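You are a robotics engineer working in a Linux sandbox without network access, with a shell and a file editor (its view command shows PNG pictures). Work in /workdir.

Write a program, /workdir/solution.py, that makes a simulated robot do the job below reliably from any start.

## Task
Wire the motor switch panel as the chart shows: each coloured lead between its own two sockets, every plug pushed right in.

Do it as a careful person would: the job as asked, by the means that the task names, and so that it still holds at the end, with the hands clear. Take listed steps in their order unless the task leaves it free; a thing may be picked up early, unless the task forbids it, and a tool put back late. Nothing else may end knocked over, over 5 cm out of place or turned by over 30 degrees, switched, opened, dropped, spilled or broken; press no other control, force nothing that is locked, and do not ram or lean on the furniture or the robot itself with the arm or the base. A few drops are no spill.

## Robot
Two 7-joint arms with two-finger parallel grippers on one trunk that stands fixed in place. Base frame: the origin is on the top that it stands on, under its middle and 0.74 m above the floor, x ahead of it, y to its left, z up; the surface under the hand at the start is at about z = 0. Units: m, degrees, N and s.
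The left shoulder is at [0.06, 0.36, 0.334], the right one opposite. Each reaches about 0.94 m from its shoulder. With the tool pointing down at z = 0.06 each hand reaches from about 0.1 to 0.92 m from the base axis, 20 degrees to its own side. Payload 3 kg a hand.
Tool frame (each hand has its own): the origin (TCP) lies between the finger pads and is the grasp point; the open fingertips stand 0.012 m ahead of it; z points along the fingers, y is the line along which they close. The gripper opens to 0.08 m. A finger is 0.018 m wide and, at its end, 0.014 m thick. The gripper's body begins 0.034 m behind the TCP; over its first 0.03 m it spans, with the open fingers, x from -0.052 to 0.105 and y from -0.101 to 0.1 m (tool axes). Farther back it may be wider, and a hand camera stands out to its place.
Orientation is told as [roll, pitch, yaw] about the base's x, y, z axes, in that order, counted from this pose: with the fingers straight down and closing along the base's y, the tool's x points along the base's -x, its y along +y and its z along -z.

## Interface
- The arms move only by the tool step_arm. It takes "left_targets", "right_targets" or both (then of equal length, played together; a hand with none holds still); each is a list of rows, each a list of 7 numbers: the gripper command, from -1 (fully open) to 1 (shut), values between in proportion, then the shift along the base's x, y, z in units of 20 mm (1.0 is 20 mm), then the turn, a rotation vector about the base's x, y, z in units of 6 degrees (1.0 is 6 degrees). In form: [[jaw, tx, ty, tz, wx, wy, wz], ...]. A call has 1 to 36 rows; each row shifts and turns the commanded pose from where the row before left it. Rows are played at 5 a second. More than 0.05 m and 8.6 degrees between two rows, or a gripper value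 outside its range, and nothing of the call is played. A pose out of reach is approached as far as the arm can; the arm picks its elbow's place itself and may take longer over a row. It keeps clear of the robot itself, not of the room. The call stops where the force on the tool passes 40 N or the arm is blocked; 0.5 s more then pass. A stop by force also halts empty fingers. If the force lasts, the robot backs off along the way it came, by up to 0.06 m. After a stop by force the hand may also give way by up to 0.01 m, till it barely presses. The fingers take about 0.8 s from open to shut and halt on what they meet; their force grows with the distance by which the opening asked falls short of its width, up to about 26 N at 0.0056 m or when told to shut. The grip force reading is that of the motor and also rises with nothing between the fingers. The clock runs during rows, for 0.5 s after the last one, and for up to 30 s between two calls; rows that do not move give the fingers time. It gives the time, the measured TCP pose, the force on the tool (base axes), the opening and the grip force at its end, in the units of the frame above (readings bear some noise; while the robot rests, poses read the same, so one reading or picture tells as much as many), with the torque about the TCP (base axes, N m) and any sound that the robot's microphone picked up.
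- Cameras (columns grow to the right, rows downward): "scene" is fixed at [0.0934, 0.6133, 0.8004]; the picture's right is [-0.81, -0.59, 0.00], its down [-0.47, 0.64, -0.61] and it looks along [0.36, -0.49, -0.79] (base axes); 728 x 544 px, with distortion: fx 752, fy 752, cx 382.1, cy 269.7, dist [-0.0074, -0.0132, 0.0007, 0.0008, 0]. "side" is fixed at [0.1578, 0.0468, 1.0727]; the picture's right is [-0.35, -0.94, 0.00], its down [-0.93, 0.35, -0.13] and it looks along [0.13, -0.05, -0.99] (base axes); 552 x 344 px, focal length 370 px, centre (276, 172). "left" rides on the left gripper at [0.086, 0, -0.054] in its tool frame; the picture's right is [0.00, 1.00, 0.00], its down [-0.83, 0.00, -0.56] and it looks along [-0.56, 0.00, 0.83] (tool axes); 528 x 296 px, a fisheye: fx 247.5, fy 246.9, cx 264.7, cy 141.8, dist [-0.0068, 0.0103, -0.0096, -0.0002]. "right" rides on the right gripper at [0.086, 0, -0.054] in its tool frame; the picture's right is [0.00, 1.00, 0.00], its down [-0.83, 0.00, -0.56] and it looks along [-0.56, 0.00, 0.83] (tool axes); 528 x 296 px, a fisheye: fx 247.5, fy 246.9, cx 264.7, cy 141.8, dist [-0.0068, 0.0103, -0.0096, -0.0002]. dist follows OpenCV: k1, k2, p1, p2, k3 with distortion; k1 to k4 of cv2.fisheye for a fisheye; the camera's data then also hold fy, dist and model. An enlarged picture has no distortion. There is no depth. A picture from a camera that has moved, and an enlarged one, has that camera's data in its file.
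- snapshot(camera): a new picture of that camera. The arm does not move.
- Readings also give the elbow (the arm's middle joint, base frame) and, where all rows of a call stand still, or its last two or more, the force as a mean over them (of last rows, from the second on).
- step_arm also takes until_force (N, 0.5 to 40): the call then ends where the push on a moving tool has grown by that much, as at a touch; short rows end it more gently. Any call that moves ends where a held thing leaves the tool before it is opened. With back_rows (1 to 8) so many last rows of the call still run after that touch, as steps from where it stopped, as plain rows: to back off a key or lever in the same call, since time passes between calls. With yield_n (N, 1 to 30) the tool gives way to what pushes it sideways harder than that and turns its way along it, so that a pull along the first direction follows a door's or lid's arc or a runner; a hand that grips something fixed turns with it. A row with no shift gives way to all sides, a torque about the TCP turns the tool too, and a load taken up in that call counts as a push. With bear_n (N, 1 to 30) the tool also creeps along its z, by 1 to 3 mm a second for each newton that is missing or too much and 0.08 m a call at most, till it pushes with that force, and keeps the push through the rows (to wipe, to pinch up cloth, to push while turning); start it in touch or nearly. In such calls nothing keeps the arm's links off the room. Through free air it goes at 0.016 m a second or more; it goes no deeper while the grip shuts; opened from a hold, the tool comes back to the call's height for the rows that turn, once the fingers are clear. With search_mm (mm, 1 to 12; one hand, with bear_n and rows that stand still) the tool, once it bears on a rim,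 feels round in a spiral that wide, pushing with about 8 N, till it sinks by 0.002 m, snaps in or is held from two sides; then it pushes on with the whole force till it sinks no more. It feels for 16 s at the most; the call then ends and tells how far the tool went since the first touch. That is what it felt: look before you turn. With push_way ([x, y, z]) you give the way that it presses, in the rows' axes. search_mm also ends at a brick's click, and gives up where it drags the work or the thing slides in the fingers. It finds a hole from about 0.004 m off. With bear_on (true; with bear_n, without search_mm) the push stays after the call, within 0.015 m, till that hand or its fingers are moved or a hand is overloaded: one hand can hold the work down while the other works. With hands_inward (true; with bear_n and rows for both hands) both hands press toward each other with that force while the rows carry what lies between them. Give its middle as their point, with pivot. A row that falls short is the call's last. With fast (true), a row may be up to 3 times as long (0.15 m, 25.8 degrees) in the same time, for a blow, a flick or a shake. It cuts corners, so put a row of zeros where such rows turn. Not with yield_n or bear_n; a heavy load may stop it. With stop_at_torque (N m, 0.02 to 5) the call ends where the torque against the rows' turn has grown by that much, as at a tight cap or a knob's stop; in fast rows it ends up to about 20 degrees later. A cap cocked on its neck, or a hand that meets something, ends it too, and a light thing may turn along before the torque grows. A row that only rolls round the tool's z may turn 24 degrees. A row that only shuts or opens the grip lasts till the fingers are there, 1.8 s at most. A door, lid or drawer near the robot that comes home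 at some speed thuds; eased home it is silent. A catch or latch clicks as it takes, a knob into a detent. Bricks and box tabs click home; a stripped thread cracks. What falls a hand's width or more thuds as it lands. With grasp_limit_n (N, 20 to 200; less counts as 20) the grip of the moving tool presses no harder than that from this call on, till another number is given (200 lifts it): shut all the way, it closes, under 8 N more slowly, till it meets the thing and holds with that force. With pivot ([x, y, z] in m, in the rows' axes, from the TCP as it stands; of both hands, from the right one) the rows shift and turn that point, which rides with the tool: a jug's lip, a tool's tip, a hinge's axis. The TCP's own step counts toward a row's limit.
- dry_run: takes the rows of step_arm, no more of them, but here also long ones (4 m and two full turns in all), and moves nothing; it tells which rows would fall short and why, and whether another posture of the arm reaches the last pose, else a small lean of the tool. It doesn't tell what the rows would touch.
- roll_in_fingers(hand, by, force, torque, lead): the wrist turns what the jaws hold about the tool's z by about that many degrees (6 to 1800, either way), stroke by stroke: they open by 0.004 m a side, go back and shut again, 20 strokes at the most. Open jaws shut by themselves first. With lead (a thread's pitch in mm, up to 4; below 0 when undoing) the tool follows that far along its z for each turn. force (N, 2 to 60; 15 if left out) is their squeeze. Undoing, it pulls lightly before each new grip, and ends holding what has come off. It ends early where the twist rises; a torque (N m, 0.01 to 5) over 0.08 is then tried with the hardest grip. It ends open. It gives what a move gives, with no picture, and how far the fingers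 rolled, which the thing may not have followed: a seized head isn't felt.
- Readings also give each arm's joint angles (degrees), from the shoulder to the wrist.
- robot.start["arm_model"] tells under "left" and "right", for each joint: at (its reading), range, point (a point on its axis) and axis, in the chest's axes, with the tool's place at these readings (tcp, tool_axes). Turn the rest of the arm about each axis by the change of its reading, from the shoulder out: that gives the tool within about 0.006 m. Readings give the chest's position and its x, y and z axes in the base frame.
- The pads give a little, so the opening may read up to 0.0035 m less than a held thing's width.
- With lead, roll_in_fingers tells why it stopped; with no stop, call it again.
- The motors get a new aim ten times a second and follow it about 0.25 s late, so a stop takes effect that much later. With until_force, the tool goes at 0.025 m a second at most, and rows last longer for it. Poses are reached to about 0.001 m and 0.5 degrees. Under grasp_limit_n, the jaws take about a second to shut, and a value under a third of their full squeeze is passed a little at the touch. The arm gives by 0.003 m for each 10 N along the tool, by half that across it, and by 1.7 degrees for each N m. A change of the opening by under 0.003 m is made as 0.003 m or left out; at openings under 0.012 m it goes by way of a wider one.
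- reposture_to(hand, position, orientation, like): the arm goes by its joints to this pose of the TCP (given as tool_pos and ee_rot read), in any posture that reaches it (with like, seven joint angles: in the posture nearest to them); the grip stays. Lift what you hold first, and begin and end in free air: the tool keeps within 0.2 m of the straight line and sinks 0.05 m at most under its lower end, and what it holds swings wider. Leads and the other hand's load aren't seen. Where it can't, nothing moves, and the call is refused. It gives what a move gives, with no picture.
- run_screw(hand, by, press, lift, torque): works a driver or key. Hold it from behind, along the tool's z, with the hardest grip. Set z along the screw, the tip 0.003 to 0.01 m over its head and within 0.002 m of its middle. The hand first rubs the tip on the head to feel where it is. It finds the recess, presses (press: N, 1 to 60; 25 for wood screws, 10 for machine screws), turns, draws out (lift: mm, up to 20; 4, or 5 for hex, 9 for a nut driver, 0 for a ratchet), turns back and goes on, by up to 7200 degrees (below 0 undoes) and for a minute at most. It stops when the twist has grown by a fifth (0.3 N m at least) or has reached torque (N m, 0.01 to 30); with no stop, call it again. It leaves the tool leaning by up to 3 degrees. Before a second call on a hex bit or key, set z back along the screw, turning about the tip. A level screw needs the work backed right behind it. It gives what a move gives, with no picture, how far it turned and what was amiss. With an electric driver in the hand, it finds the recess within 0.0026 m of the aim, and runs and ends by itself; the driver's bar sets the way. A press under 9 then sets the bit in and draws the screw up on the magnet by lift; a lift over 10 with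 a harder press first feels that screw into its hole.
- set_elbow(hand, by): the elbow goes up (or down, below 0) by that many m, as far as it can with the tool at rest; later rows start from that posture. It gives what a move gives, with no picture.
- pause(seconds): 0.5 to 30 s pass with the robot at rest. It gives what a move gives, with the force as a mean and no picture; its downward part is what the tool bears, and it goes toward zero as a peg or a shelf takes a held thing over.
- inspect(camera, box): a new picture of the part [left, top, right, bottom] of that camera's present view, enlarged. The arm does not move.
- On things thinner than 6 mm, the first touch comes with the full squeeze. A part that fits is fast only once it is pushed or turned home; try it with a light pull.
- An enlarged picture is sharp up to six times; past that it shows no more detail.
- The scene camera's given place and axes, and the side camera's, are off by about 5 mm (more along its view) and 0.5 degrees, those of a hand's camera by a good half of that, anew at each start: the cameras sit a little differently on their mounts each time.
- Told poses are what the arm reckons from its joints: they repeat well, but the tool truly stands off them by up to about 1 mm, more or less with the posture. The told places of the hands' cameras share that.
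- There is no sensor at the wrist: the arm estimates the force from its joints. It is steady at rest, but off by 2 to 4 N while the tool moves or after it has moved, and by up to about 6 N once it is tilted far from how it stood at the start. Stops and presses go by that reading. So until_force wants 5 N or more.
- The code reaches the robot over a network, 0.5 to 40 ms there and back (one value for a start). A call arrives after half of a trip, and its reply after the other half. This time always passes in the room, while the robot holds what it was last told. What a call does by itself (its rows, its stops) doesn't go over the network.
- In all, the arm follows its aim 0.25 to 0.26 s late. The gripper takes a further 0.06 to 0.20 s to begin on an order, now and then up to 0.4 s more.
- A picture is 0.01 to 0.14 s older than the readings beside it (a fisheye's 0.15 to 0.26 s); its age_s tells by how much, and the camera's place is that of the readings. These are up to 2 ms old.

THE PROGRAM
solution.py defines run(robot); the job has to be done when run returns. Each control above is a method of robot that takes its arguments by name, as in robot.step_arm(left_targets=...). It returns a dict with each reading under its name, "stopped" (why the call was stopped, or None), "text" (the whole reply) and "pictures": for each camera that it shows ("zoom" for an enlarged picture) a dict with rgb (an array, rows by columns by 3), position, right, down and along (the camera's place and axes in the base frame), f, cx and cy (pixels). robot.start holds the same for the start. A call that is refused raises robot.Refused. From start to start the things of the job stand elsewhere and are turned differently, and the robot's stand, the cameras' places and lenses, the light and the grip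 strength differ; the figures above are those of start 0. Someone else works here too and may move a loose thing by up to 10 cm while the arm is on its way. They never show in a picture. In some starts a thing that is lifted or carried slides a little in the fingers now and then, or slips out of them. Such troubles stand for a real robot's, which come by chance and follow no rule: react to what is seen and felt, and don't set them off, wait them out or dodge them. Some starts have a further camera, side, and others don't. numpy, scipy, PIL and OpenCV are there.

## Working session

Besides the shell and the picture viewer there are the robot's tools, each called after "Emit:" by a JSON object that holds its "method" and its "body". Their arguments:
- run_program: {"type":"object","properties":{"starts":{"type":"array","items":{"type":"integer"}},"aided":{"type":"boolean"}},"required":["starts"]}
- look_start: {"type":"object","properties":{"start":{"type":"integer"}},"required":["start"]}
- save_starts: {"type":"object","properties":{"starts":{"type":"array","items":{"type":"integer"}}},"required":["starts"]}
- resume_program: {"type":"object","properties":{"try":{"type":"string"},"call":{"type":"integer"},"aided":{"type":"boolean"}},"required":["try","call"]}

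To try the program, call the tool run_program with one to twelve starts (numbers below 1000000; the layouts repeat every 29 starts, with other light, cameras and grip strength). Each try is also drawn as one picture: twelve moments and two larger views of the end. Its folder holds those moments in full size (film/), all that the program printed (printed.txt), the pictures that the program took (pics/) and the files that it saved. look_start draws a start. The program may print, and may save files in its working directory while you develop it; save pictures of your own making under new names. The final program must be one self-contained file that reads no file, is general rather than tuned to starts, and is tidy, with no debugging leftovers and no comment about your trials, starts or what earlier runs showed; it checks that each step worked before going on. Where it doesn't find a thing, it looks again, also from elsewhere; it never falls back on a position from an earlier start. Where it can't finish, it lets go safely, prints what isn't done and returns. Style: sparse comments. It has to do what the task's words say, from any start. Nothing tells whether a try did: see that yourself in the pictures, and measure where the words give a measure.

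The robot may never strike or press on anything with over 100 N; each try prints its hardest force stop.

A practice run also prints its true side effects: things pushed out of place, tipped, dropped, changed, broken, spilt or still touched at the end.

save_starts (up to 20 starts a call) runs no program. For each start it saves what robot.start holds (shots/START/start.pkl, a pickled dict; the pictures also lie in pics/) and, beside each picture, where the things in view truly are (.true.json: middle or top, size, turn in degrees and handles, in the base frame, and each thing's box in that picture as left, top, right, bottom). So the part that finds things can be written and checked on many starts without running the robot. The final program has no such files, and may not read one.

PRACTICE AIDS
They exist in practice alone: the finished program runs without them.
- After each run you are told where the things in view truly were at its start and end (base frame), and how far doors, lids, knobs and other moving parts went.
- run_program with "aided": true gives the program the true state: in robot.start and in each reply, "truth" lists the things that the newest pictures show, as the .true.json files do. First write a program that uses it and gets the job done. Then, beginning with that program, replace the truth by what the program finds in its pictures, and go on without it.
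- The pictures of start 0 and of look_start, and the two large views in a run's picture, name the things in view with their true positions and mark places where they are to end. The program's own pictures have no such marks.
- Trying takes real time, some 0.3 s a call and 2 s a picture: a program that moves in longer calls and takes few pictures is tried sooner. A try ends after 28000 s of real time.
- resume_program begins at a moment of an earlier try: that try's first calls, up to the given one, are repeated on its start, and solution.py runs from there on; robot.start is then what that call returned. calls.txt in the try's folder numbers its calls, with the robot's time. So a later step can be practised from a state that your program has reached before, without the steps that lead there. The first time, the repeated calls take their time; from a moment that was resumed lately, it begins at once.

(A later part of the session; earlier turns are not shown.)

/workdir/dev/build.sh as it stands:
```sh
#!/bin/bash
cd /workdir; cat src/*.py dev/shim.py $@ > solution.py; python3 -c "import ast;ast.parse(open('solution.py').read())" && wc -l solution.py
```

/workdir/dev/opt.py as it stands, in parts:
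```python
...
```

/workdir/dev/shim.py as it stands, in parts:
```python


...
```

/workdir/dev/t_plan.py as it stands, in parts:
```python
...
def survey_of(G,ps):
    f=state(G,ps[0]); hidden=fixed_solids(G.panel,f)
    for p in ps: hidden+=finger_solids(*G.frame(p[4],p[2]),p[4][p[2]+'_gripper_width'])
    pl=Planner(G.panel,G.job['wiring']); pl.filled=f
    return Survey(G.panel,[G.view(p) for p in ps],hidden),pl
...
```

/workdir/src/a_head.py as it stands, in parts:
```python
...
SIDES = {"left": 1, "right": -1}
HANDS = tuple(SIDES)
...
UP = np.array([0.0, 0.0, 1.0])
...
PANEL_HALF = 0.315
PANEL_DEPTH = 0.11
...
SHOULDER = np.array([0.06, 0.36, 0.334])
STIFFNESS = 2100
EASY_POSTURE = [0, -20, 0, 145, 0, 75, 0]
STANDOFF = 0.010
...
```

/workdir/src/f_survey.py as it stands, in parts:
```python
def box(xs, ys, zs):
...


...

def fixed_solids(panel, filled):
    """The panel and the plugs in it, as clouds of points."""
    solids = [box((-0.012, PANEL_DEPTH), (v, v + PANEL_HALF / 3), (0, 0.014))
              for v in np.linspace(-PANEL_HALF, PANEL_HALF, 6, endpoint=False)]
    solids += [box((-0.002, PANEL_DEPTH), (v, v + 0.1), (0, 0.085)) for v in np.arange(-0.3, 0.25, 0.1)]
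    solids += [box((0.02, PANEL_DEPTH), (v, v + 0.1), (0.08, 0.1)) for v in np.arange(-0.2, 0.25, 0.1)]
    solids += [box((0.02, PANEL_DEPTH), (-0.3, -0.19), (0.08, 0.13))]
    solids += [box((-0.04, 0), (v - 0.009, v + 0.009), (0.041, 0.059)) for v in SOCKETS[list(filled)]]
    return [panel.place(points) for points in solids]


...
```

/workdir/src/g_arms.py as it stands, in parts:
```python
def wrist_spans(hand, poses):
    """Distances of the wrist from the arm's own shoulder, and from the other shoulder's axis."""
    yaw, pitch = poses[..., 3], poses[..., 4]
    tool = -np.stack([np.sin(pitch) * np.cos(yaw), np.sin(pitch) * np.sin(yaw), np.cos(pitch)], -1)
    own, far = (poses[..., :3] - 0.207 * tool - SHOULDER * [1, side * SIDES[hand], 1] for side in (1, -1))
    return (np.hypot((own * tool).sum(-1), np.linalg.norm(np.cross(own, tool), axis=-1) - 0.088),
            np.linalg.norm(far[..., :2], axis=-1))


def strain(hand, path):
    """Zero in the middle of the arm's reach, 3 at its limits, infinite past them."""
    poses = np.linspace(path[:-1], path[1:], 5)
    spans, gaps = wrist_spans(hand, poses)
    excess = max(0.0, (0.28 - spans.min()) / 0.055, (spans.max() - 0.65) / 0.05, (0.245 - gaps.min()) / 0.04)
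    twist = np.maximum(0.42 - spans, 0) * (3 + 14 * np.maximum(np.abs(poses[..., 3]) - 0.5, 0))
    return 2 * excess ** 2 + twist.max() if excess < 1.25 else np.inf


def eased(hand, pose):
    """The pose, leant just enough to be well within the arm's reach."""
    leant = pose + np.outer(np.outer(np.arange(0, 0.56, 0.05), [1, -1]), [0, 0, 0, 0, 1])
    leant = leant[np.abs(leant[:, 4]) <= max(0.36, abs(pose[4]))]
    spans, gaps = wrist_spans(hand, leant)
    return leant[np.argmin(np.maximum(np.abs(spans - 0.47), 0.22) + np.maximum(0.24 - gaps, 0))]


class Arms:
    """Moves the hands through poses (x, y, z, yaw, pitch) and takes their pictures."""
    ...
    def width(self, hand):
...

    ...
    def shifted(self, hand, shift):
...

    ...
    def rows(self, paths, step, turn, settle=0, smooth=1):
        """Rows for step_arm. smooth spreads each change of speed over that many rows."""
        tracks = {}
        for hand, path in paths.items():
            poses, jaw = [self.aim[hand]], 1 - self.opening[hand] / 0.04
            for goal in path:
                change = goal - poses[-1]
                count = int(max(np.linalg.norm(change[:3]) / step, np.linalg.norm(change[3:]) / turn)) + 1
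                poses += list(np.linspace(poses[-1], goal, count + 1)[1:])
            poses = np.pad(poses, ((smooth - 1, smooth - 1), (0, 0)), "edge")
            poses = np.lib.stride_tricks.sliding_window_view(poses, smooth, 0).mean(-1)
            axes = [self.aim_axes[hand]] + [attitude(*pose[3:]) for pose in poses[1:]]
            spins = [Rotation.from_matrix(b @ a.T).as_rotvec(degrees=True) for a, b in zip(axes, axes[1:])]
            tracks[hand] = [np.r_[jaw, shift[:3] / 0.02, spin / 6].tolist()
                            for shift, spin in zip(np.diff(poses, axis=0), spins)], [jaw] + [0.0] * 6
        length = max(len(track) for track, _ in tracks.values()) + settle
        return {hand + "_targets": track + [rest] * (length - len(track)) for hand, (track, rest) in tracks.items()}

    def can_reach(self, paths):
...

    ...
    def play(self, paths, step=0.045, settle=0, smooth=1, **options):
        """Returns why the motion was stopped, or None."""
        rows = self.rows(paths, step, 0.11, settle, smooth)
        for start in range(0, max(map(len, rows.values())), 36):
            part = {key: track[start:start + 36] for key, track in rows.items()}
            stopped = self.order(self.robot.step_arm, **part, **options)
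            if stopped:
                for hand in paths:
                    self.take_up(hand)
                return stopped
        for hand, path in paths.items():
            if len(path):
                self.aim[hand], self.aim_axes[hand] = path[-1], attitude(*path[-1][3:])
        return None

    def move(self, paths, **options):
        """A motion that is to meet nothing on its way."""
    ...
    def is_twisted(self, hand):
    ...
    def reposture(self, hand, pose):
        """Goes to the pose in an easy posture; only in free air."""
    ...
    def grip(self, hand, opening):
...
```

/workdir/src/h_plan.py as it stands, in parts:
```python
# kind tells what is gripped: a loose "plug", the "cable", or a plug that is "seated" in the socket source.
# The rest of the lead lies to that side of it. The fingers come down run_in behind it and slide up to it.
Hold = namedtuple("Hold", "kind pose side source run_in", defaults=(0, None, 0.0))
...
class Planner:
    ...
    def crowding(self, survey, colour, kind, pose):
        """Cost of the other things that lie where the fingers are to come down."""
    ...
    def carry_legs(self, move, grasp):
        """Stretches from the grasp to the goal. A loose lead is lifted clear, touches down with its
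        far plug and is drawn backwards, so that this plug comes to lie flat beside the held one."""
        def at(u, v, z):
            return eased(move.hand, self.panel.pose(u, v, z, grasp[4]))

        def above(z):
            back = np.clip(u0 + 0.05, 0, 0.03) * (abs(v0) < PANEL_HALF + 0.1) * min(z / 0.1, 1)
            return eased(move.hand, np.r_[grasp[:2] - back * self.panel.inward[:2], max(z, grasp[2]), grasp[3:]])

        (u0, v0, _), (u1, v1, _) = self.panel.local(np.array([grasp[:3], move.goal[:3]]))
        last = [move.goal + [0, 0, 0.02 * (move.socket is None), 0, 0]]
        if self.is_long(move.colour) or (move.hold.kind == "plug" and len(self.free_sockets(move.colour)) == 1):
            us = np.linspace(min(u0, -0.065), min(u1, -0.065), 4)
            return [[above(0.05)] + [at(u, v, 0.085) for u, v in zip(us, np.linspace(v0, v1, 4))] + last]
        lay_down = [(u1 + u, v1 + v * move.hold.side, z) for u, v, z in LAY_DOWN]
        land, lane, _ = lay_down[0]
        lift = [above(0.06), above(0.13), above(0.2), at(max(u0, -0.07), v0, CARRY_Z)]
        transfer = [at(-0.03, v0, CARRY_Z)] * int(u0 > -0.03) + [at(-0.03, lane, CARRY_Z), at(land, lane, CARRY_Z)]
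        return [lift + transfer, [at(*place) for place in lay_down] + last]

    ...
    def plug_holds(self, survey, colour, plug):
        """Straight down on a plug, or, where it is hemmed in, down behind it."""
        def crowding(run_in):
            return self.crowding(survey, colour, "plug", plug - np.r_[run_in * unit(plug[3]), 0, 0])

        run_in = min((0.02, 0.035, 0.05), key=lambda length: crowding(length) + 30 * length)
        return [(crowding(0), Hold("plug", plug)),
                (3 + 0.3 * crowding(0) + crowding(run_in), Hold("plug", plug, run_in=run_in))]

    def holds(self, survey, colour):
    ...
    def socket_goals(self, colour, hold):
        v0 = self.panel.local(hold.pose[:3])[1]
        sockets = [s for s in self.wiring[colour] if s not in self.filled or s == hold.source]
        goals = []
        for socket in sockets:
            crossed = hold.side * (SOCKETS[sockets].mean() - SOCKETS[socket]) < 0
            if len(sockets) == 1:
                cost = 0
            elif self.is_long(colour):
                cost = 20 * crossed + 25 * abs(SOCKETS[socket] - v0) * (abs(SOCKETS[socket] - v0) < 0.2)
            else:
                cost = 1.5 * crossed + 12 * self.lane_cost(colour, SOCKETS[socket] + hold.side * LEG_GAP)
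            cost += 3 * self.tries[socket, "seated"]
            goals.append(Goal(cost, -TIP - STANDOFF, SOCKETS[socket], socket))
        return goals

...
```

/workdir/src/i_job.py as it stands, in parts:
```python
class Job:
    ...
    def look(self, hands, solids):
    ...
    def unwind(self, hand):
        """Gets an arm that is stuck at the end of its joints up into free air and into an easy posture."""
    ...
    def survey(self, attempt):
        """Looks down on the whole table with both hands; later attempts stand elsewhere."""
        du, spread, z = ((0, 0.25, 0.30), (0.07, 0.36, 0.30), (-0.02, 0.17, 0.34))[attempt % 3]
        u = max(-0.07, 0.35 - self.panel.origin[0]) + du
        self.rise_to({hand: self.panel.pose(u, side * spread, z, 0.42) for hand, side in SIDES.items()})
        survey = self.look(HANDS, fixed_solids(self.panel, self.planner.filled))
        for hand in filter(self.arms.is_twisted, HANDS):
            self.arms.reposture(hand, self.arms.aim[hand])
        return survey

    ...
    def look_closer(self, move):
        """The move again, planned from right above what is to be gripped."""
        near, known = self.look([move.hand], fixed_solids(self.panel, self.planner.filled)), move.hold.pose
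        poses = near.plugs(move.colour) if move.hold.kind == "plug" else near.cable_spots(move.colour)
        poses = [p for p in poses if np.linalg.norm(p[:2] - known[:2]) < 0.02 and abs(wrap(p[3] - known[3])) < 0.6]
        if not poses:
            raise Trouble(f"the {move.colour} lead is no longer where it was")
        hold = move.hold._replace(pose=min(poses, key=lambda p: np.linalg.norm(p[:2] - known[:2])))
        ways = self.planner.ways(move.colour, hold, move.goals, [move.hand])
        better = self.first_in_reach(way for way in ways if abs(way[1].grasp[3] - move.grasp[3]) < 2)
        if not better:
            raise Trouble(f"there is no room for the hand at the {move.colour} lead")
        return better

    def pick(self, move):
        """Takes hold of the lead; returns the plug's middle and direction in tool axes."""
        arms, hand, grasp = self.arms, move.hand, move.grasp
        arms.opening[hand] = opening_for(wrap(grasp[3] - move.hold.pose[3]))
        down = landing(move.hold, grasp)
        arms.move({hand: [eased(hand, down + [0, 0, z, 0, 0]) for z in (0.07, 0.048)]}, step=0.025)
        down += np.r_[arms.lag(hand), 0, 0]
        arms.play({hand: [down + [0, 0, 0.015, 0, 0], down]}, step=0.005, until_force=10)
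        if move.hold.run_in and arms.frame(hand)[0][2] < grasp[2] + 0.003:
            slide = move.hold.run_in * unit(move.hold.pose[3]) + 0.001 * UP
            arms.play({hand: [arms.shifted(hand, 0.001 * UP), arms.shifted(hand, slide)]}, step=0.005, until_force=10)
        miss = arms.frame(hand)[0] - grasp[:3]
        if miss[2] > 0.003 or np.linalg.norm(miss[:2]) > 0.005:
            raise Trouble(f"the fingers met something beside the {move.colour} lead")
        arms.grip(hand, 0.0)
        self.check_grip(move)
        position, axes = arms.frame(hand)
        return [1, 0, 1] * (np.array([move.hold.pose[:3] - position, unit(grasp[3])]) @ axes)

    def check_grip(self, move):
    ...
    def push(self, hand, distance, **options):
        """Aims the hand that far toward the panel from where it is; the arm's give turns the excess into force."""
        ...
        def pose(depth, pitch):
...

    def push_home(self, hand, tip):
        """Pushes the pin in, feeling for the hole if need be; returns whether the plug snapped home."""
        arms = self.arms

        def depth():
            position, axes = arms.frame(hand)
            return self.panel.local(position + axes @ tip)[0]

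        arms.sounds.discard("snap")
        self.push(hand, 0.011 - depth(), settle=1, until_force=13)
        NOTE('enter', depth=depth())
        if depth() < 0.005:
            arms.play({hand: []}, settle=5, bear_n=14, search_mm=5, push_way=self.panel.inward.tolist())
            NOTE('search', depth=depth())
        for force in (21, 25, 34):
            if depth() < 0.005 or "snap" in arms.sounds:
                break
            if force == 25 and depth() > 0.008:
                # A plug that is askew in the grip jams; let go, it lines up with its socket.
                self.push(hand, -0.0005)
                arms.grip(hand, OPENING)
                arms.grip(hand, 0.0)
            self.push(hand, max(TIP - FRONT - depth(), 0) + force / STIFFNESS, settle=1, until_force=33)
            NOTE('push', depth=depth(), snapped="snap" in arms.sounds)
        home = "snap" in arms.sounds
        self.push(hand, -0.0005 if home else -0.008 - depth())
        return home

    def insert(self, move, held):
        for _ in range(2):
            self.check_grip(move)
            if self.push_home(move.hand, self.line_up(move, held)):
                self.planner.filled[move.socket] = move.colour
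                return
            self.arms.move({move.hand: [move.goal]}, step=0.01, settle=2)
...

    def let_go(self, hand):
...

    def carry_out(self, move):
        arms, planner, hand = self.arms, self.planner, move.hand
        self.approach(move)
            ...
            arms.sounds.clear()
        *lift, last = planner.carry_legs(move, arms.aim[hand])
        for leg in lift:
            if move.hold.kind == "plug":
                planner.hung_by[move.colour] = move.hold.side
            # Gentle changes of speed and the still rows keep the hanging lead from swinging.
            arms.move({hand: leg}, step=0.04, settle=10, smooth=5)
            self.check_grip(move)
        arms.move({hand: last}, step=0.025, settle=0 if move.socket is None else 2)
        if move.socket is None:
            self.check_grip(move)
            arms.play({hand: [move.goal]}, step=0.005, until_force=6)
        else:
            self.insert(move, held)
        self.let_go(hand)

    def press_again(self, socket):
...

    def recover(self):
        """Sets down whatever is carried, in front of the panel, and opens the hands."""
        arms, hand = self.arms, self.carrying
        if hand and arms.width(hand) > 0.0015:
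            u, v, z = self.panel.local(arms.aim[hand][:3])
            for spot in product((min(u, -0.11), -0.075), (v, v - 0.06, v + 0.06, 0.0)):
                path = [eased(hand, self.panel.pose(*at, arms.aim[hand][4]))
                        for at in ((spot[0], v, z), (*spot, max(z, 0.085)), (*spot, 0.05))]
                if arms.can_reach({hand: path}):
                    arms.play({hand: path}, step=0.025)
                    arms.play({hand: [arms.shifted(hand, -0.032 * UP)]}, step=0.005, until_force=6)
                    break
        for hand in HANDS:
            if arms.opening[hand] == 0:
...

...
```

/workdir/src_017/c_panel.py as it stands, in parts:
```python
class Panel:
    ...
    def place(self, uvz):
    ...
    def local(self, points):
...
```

```bash
cd /workdir; rm -rf src_022; cp -r src src_022; python3 - <<'E'
import re
def sub(f,a,b):
    s=open(f).read(); assert s.count(a)==1,(f,a,s.count(a)); open(f,'w').write(s.replace(a,b))
g='src/g_arms.py'
sub(g,'''def wrist_spans(hand, poses):
    """Distances of the wrist from the arm's own shoulder, and from the other shoulder's axis."""
    yaw, pitch = poses[..., 3], poses[..., 4]
    tool = -np.stack([np.sin(pitch) * np.cos(yaw), np.sin(pitch) * np.sin(yaw), np.cos(pitch)], -1)
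    own, far = (poses[..., :3] - 0.207 * tool - SHOULDER * [1, side * SIDES[hand], 1] for side in (1, -1))
    return (np.hypot((own * tool).sum(-1), np.linalg.norm(np.cross(own, tool), axis=-1) - 0.088),
            np.linalg.norm(far[..., :2], axis=-1))
''','''def wrist_places(hand, poses):
    """Distances of the wrist from the arm's own shoulder and from the other shoulder's axis, and its bend."""
    yaw, pitch = poses[..., 3], poses[..., 4]
    tool = -np.stack([np.sin(pitch) * np.cos(yaw), np.sin(pitch) * np.sin(yaw), np.cos(pitch)], -1)
    own, far = (poses[..., :3] - 0.207 * tool - SHOULDER * [1, side * SIDES[hand], 1] for side in (1, -1))
    along, across = (own * tool).sum(-1), np.linalg.norm(np.cross(own, tool), axis=-1) - 0.088
    spans = np.hypot(along, across)
    opening = np.arccos(np.clip((spans ** 2 + FOREARM ** 2 - UPPER_ARM ** 2) / (2 * spans * FOREARM), -1, 1))
    return spans, np.linalg.norm(far[..., :2], axis=-1), np.arctan2(across, along) - opening - 0.2
''')
sub(g,'''    spans, gaps = wrist_spans(hand, poses)
''','''    spans, gaps, bends = wrist_places(hand, poses)
''')
sub(g,'''    return 2 * excess ** 2 + twist.max() if excess < 1.25 else np.inf''','''    return 2 * excess ** 2 + twist.max() + 4 * max(0.0, 0.25 - bends.min()) if excess < 1.25 else np.inf''')
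sub(g,'''    spans, gaps = wrist_spans(hand, leant)''','''    spans, gaps, _ = wrist_places(hand, leant)''')
sub(g,'''        """Rows for step_arm. smooth spreads each change of speed over that many rows."""''','''        """Rows for step_arm. smooth spreads each change of speed, also at the end of a call, over that many rows."""''')
sub(g,'''            poses = np.pad(poses, ((smooth - 1, smooth - 1), (0, 0)), "edge")
            poses = np.lib.stride_tricks.sliding_window_view(poses, smooth, 0).mean(-1)
''','''            repeats = np.ones(len(poses), int)
            repeats[::CALL_ROWS + 1 - smooth] = repeats[-1] = smooth
            poses = np.lib.stride_tricks.sliding_window_view(np.repeat(poses, repeats, 0), smooth, 0).mean(-1)
''')
sub(g,'''        for start in range(0, max(map(len, rows.values())), 36):
            part = {key: track[start:start + 36] for key, track in rows.items()}''','''        for start in range(0, max(map(len, rows.values())), CALL_ROWS):
            part = {key: track[start:start + CALL_ROWS] for key, track in rows.items()}''')
sub('src/a_head.py','''STIFFNESS = 2100
''','''UPPER_ARM, FOREARM = 0.327, 0.393
CALL_ROWS = 36
STIFFNESS = 2100
''')
f='src/f_survey.py'
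sub(f,'''def fixed_solids(panel, filled):
    """The panel and the plugs in it, as clouds of points."""
    solids = [box((-0.012, PANEL_DEPTH), (v, v + PANEL_HALF / 3), (0, 0.014))
              for v in np.linspace(-PANEL_HALF, PANEL_HALF, 6, endpoint=False)]
    solids += [box((-0.002''','''def board_solids(panel):
    return [panel.place(box((-0.012, PANEL_DEPTH), (v, v + PANEL_HALF / 3), (0, 0.014)))
            for v in np.linspace(-PANEL_HALF, PANEL_HALF, 6, endpoint=False)]


def housing_solids(panel, filled):
    """The housings on the board and the plugs in them, as clouds of points."""
    solids = [box((-0.002''')
j='src/i_job.py'
sub(j,'''self.look(HANDS, fixed_solids(self.panel, self.planner.filled))''','''self.look(HANDS, board_solids(self.panel) + housing_solids(self.panel, self.planner.filled))''')
sub(j,'''self.look([move.hand], fixed_solids(self.panel, self.planner.filled))''','''self.look([move.hand], housing_solids(self.panel, self.planner.filled))''')
sub(j,'''    def push_home(self, hand, tip):
        """Pushes the pin in, feeling for the hole if need be; returns whether the plug snapped home."""
        arms = self.arms
''','''    def push_home(self, move, tip):
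        """Pushes the pin in, feeling for the hole if need be; returns whether the plug snapped home."""
        arms, hand = self.arms, move.hand
''')
sub(j,'''                arms.grip(hand, 0.0)
            self.push(hand, max(''','''                arms.grip(hand, 0.0)
                self.check_grip(move)
            self.push(hand, max(''')
sub(j,'self.push_home(move.hand, self.line_up','self.push_home(move, self.line_up')
sub(j,'''        *lift, last = planner.carry_legs(move, arms.aim[hand])
        for leg in lift:
            if move.hold.kind == "plug":
                planner.hung_by[move.colour] = move.hold.side
            # Gentle changes of speed and the still rows keep the hanging lead from swinging.
            arms.move({hand: leg}, step=0.04, settle=10, smooth=5)
            self.check_grip(move)
        arms.move({hand: last}, step=0.025, settle=0 if move.socket is None else 2)
        if move.socket is None:
            self.check_grip(move)
            arms.play({hand: [move.goal]}, step=0.005, until_force=6)
        else:
            self.insert(move, held)
        self.let_go(hand)
''','''        lift, transfer, last = planner.carry_legs(move, arms.aim[hand])
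        if lift:
            self.hoist(move, lift, transfer)
        arms.move({hand: last}, step=0.025, settle=0 if move.socket is None else 2)
        if move.socket is None:
            self.check_grip(move)
            self.touch_down(hand, move.goal)
        else:
            self.insert(move, held)
        self.let_go(hand)
''')
sub(j,'''    def carry_out(self, move):''','''    def touch_down(self, hand, pose):
        if self.arms.play({hand: [pose]}, step=0.005, until_force=6):
            self.arms.play({hand: [self.arms.shifted(hand, 0.003 * UP)]})

    def hoist(self, move, lift, transfer):
        """Carries a hanging lead, with gentle changes of speed and a rest so that it does not swing."""
        arms, hand = self.arms, move.hand
        if move.hold.kind == "plug":
            self.planner.hung_by[move.colour] = move.hold.side
        arms.move({hand: lift}, step=0.04, smooth=5)
        self.check_grip(move)
        if arms.is_twisted(hand):
            arms.reposture(hand, lift[-1])
            arms.play({hand: []}, settle=20)
        arms.move({hand: transfer}, step=0.04, settle=10, smooth=5)
        self.check_grip(move)

    def carry_out(self, move):''')
sub(j,'''    def recover(self):
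        """Sets down whatever is carried, in front of the panel, and opens the hands."""
        arms, hand = self.arms, self.carrying
        if hand and arms.width(hand) > 0.0015:
            u, v, z = self.panel.local(arms.aim[hand][:3])
            for spot in product((min(u, -0.11), -0.075), (v, v - 0.06, v + 0.06, 0.0)):
                path = [eased(hand, self.panel.pose(*at, arms.aim[hand][4]))
                        for at in ((spot[0], v, z), (*spot, max(z, 0.085)), (*spot, 0.05))]
                if arms.can_reach({hand: path}):
                    arms.play({hand: path}, step=0.025)
                    arms.play({hand: [arms.shifted(hand, -0.032 * UP)]}, step=0.005, until_force=6)
                    break
        for hand in HANDS:''','''    def set_down(self, hand):
        """Lowers what is carried onto the table in front of the panel; returns whether there was a way."""
        arms = self.arms
        u, v, z = self.panel.local(arms.aim[hand][:3])
        for spot in product((min(u, -0.11), -0.075), (v, v - 0.06, v + 0.06, 0.0)):
            path = [eased(hand, self.panel.pose(*at, arms.aim[hand][4]))
                    for at in ((spot[0], v, z), (*spot, max(z, 0.085)), (*spot, 0.05))]
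            if arms.can_reach({hand: path}):
                arms.play({hand: path}, step=0.025)
                self.touch_down(hand, arms.shifted(hand, -0.032 * UP))
                return True
        return False

    def recover(self):
        """Sets down whatever is carried and opens the hands."""
        arms, hand = self.arms, self.carrying
        if hand and arms.width(hand) > 0.0015 and not self.set_down(hand) and arms.aim[hand][2] > 0.1:
            self.unwind(hand)
            self.set_down(hand)
        for hand in HANDS:''')
h='src/h_plan.py'
sub(h,'''        """Stretches from the grasp to the goal. A loose lead is lifted clear, touches down with its
        far plug and is drawn backwards, so that this plug comes to lie flat beside the held one."""''','''        """Lift, transfer and way down to the goal. A loose lead is lifted clear, touches down with its
        far plug and is drawn backwards, so that this plug comes to lie flat beside the held one."""''')
sub(h,'''            return [[above(0.05)] + [at(u, v, 0.085) for u, v in zip(us, np.linspace(v0, v1, 4))] + last]''','''            return [], [], [above(0.05)] + [at(u, v, 0.085) for u, v in zip(us, np.linspace(v0, v1, 4))] + last''')
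sub(h,'''        return [lift + transfer, [at(*place) for place in lay_down] + last]''','''        return lift, transfer, [at(*place) for place in lay_down] + last''')
sub(h,'''        """Straight down on a plug, or, where it is hemmed in, down behind it."""''','''        """Straight down on a plug, or, where it is hemmed in, down behind it or before it."""''')
sub(h,'''        run_in = min((0.02, 0.035, 0.05), key=lambda length: crowding(length) + 30 * length)
        return [(crowding(0), Hold("plug", plug)),
                (3 + 0.3 * crowding(0) + crowding(run_in), Hold("plug", plug, run_in=run_in))]
''','''        run_ins = [min(lengths, key=lambda length: crowding(length) + 30 * abs(length))
                   for lengths in ((0.02, 0.035, 0.05), (-0.012, -0.024, -0.036))]
        return [(crowding(0), Hold("plug", plug))] + [
            (3 + 0.3 * crowding(0) + crowding(run_in), Hold("plug", plug, run_in=run_in)) for run_in in run_ins]
''')
sub(h,'1.5 * crossed + 12 * self.lane_cost','1.5 * crossed + 20 * self.lane_cost')
sub(h,'The fingers come down run_in behind it and slide up to it.','The fingers come down run_in behind it and slide along it.')
E
sed -i 's/hidden=fixed_solids(G.panel,f)/hidden=board_solids(G.panel)+housing_solids(G.panel,f)/' dev/t_plan.py
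python3 dev/opt.py 022_start27:258 022_start27:162 022_start26:219 | cut -c1-200
python3 - <<'E'
exec(open('/workdir/dev/ld.py').read())
class R: start={h+'_tool_pos':[.4,0,.3] for h in HANDS}|{h+'_ee_rot':[0,0,0] for h in HANDS}
A=Arms(R)
for L in (0.3,1.27,1.28,1.3,1.5):
    r=np.array(A.rows({'left':[np.array([.4,L,.3,0,0])]},0.04,0.11,2,5)['left_targets']); print(len(r),r[:,2].sum()*.02,r[:,2].round(1)[28:44])
print(A.rows({'left':[]},0.04,0.11,1,1))
E
```

```text
022_start27:258 [1, 3, 4, 5, 6, 7, 8, 10] [('red', False), ('green', False)] 120 2.6s
   holds [(0.0, 'plug', [-51.0, 264.0], 43, 1, 0.0), (3.0, 'plug', [-51.0, 264.0], 43, 1, 0.02), (3.0, 'plug', [-51.0, 264.0], 43, 1, -0.012), (0.0, 'plug', [-73.0, 300.0], 37, -1, 0.0), (3.0, 'plug',
   6.8 right plug [-51. 264.] in 0.0 side 1 yaw 20 pitch -0.25 -> 0 [-50.3 261. ]
   9.8 right plug [-51. 264.] in 0.02 side 1 yaw 15 pitch -0.25 -> 0 [-47.3 261. ]
   17.3 right plug [-51. 264.] in 0.0 side 1 yaw 20 pitch -0.25 -> None [  68.7 -620. ]
   17.5 right plug [-73.3 299.7] in 0.0 side -1 yaw 19 pitch 0.0 -> None [  71. -560.]
   20.5 right plug [-51. 264.] in 0.02 side 1 yaw 15 pitch -0.25 -> None [  68.7 -620. ]
   20.5 right plug [-73.3 299.7] in 0.02 side -1 yaw 19 pitch 0.0 -> None [  71. -560.]
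   20.5 right plug [-73.3 299.7] in -0.012 side -1 yaw 8 pitch 0.0 -> None [  71. -560.]
   20.9 right cable [-79.1 237.8] in 0.0 side 1 yaw 40 pitch 0.0 -> None [  71. -620.]
022_start27:162 [1, 3, 4, 5, 6, 7] [('red', False), ('red', True)] 347 2.9s
   holds [(0.0, 'plug', [-77.0, -164.0], 21, -1, 0.0), (3.0, 'plug', [-77.0, -164.0], 21, -1, 0.02), (3.0, 'plug', [-77.0, -164.0], 21, -1, -0.012), (0.0, 'plug', [-62.0, -208.0], 20, 1, 0.0), (3.0, '
   5.7 right plug [ -62. -208.] in 0.0 side 1 yaw 20 pitch 0.0 -> 0 [-45. 261.]
   8.9 right plug [ -62. -208.] in 0.02 side 1 yaw 20 pitch 0.0 -> 0 [-45. 261.]
   9.2 right plug [ -62. -208.] in -0.012 side 1 yaw 3 pitch 0.0 -> 0 [-45. 261.]
   12.8 right plug [ -62. -208.] in 0.0 side 1 yaw 20 pitch 0.0 -> None [  71. -620.]
   13.9 right plug [ -77. -164.] in 0.0 side -1 yaw 21 pitch 0.0 -> None [  71. -560.]
   16.4 right plug [ -62. -208.] in 0.02 side 1 yaw 20 pitch 0.0 -> None [  71. -620.]
   16.4 right plug [ -62. -208.] in -0.012 side 1 yaw 3 pitch 0.0 -> None [  71. -620.]
   16.9 right plug [ -77. -164.] in -0.012 side -1 yaw 21 pitch 0.0 -> None [  71. -560.]
022_start26:219 [1, 3, 4, 5, 6, 7, 8, 10] [('red', False), ('green', False)] 281 3.5s
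   holds [(15.3, 'plug', [75.0, 565.0], -2, -1, 0.0), (7.7, 'plug', [75.0, 565.0], -2, -1, 0.035), (7.6, 'plug', [75.0, 565.0], -2, -1, -0.024), (18.6, 'plug', [59.0, 545.0], -42, -1, 0.0), (9.6, 'plu
   19.6 left cable [  2.9 557.5] in 0.0 side 1 yaw 10 pitch 0.0 -> None [ 71. 560.]
   19.7 left cable [-13. 554.] in 0.0 side 1 yaw 0 pitch 0.0 -> None [ 71. 560.]
   19.7 left plug [ 75.  564.7] in -0.024 side -1 yaw -2 pitch 0.0 -> None [ 11. 620.]
   19.8 left cable [-29.5 554.9] in 0.0 side 1 yaw -20 pitch 0.0 -> None [ 71. 560.]
   19.9 left plug [ 75.  564.7] in 0.035 side -1 yaw -2 pitch 0.0 -> None [ 11. 620.]
   20.8 left plug [ 59.  544.7] in -0.036 side -1 yaw -42 pitch 0.0 -> None [ 11. 620.]
   21.1 left cable [  1.8 587.5] in 0.0 side -1 yaw -30 pitch 0.0 -> None [ 11. 620.]
   21.8 left plug [ 59.  544.7] in 0.05 side -1 yaw -42 pitch 0.0 -> None [ 11. 620.]
14 0.3 []
38 1.27 [2.  2.  2.  2.  1.6 1.2 0.8 0.4 0.  0. ]
43 1.28 [1.9 1.9 1.9 1.9 1.6 1.2 0.8 0.4 0.4 0.4 0.4 0.4 0.4 0.  0. ]
43 1.3 [2.  2.  2.  2.  1.6 1.2 0.8 0.4 0.4 0.4 0.4 0.4 0.4 0.  0. ]
48 1.5 [2.  2.  2.  2.  1.6 1.2 0.8 0.4 0.4 0.8 1.2 1.6 2.  2.  1.6 1.2]
{'left_targets': [[-1.0, 0.0, 0.0, 0.0, 0.0, 0.0, 0.0]]}
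```

```bash
cd /workdir; bash dev/build.sh
```

```text
1417 solution.py
```

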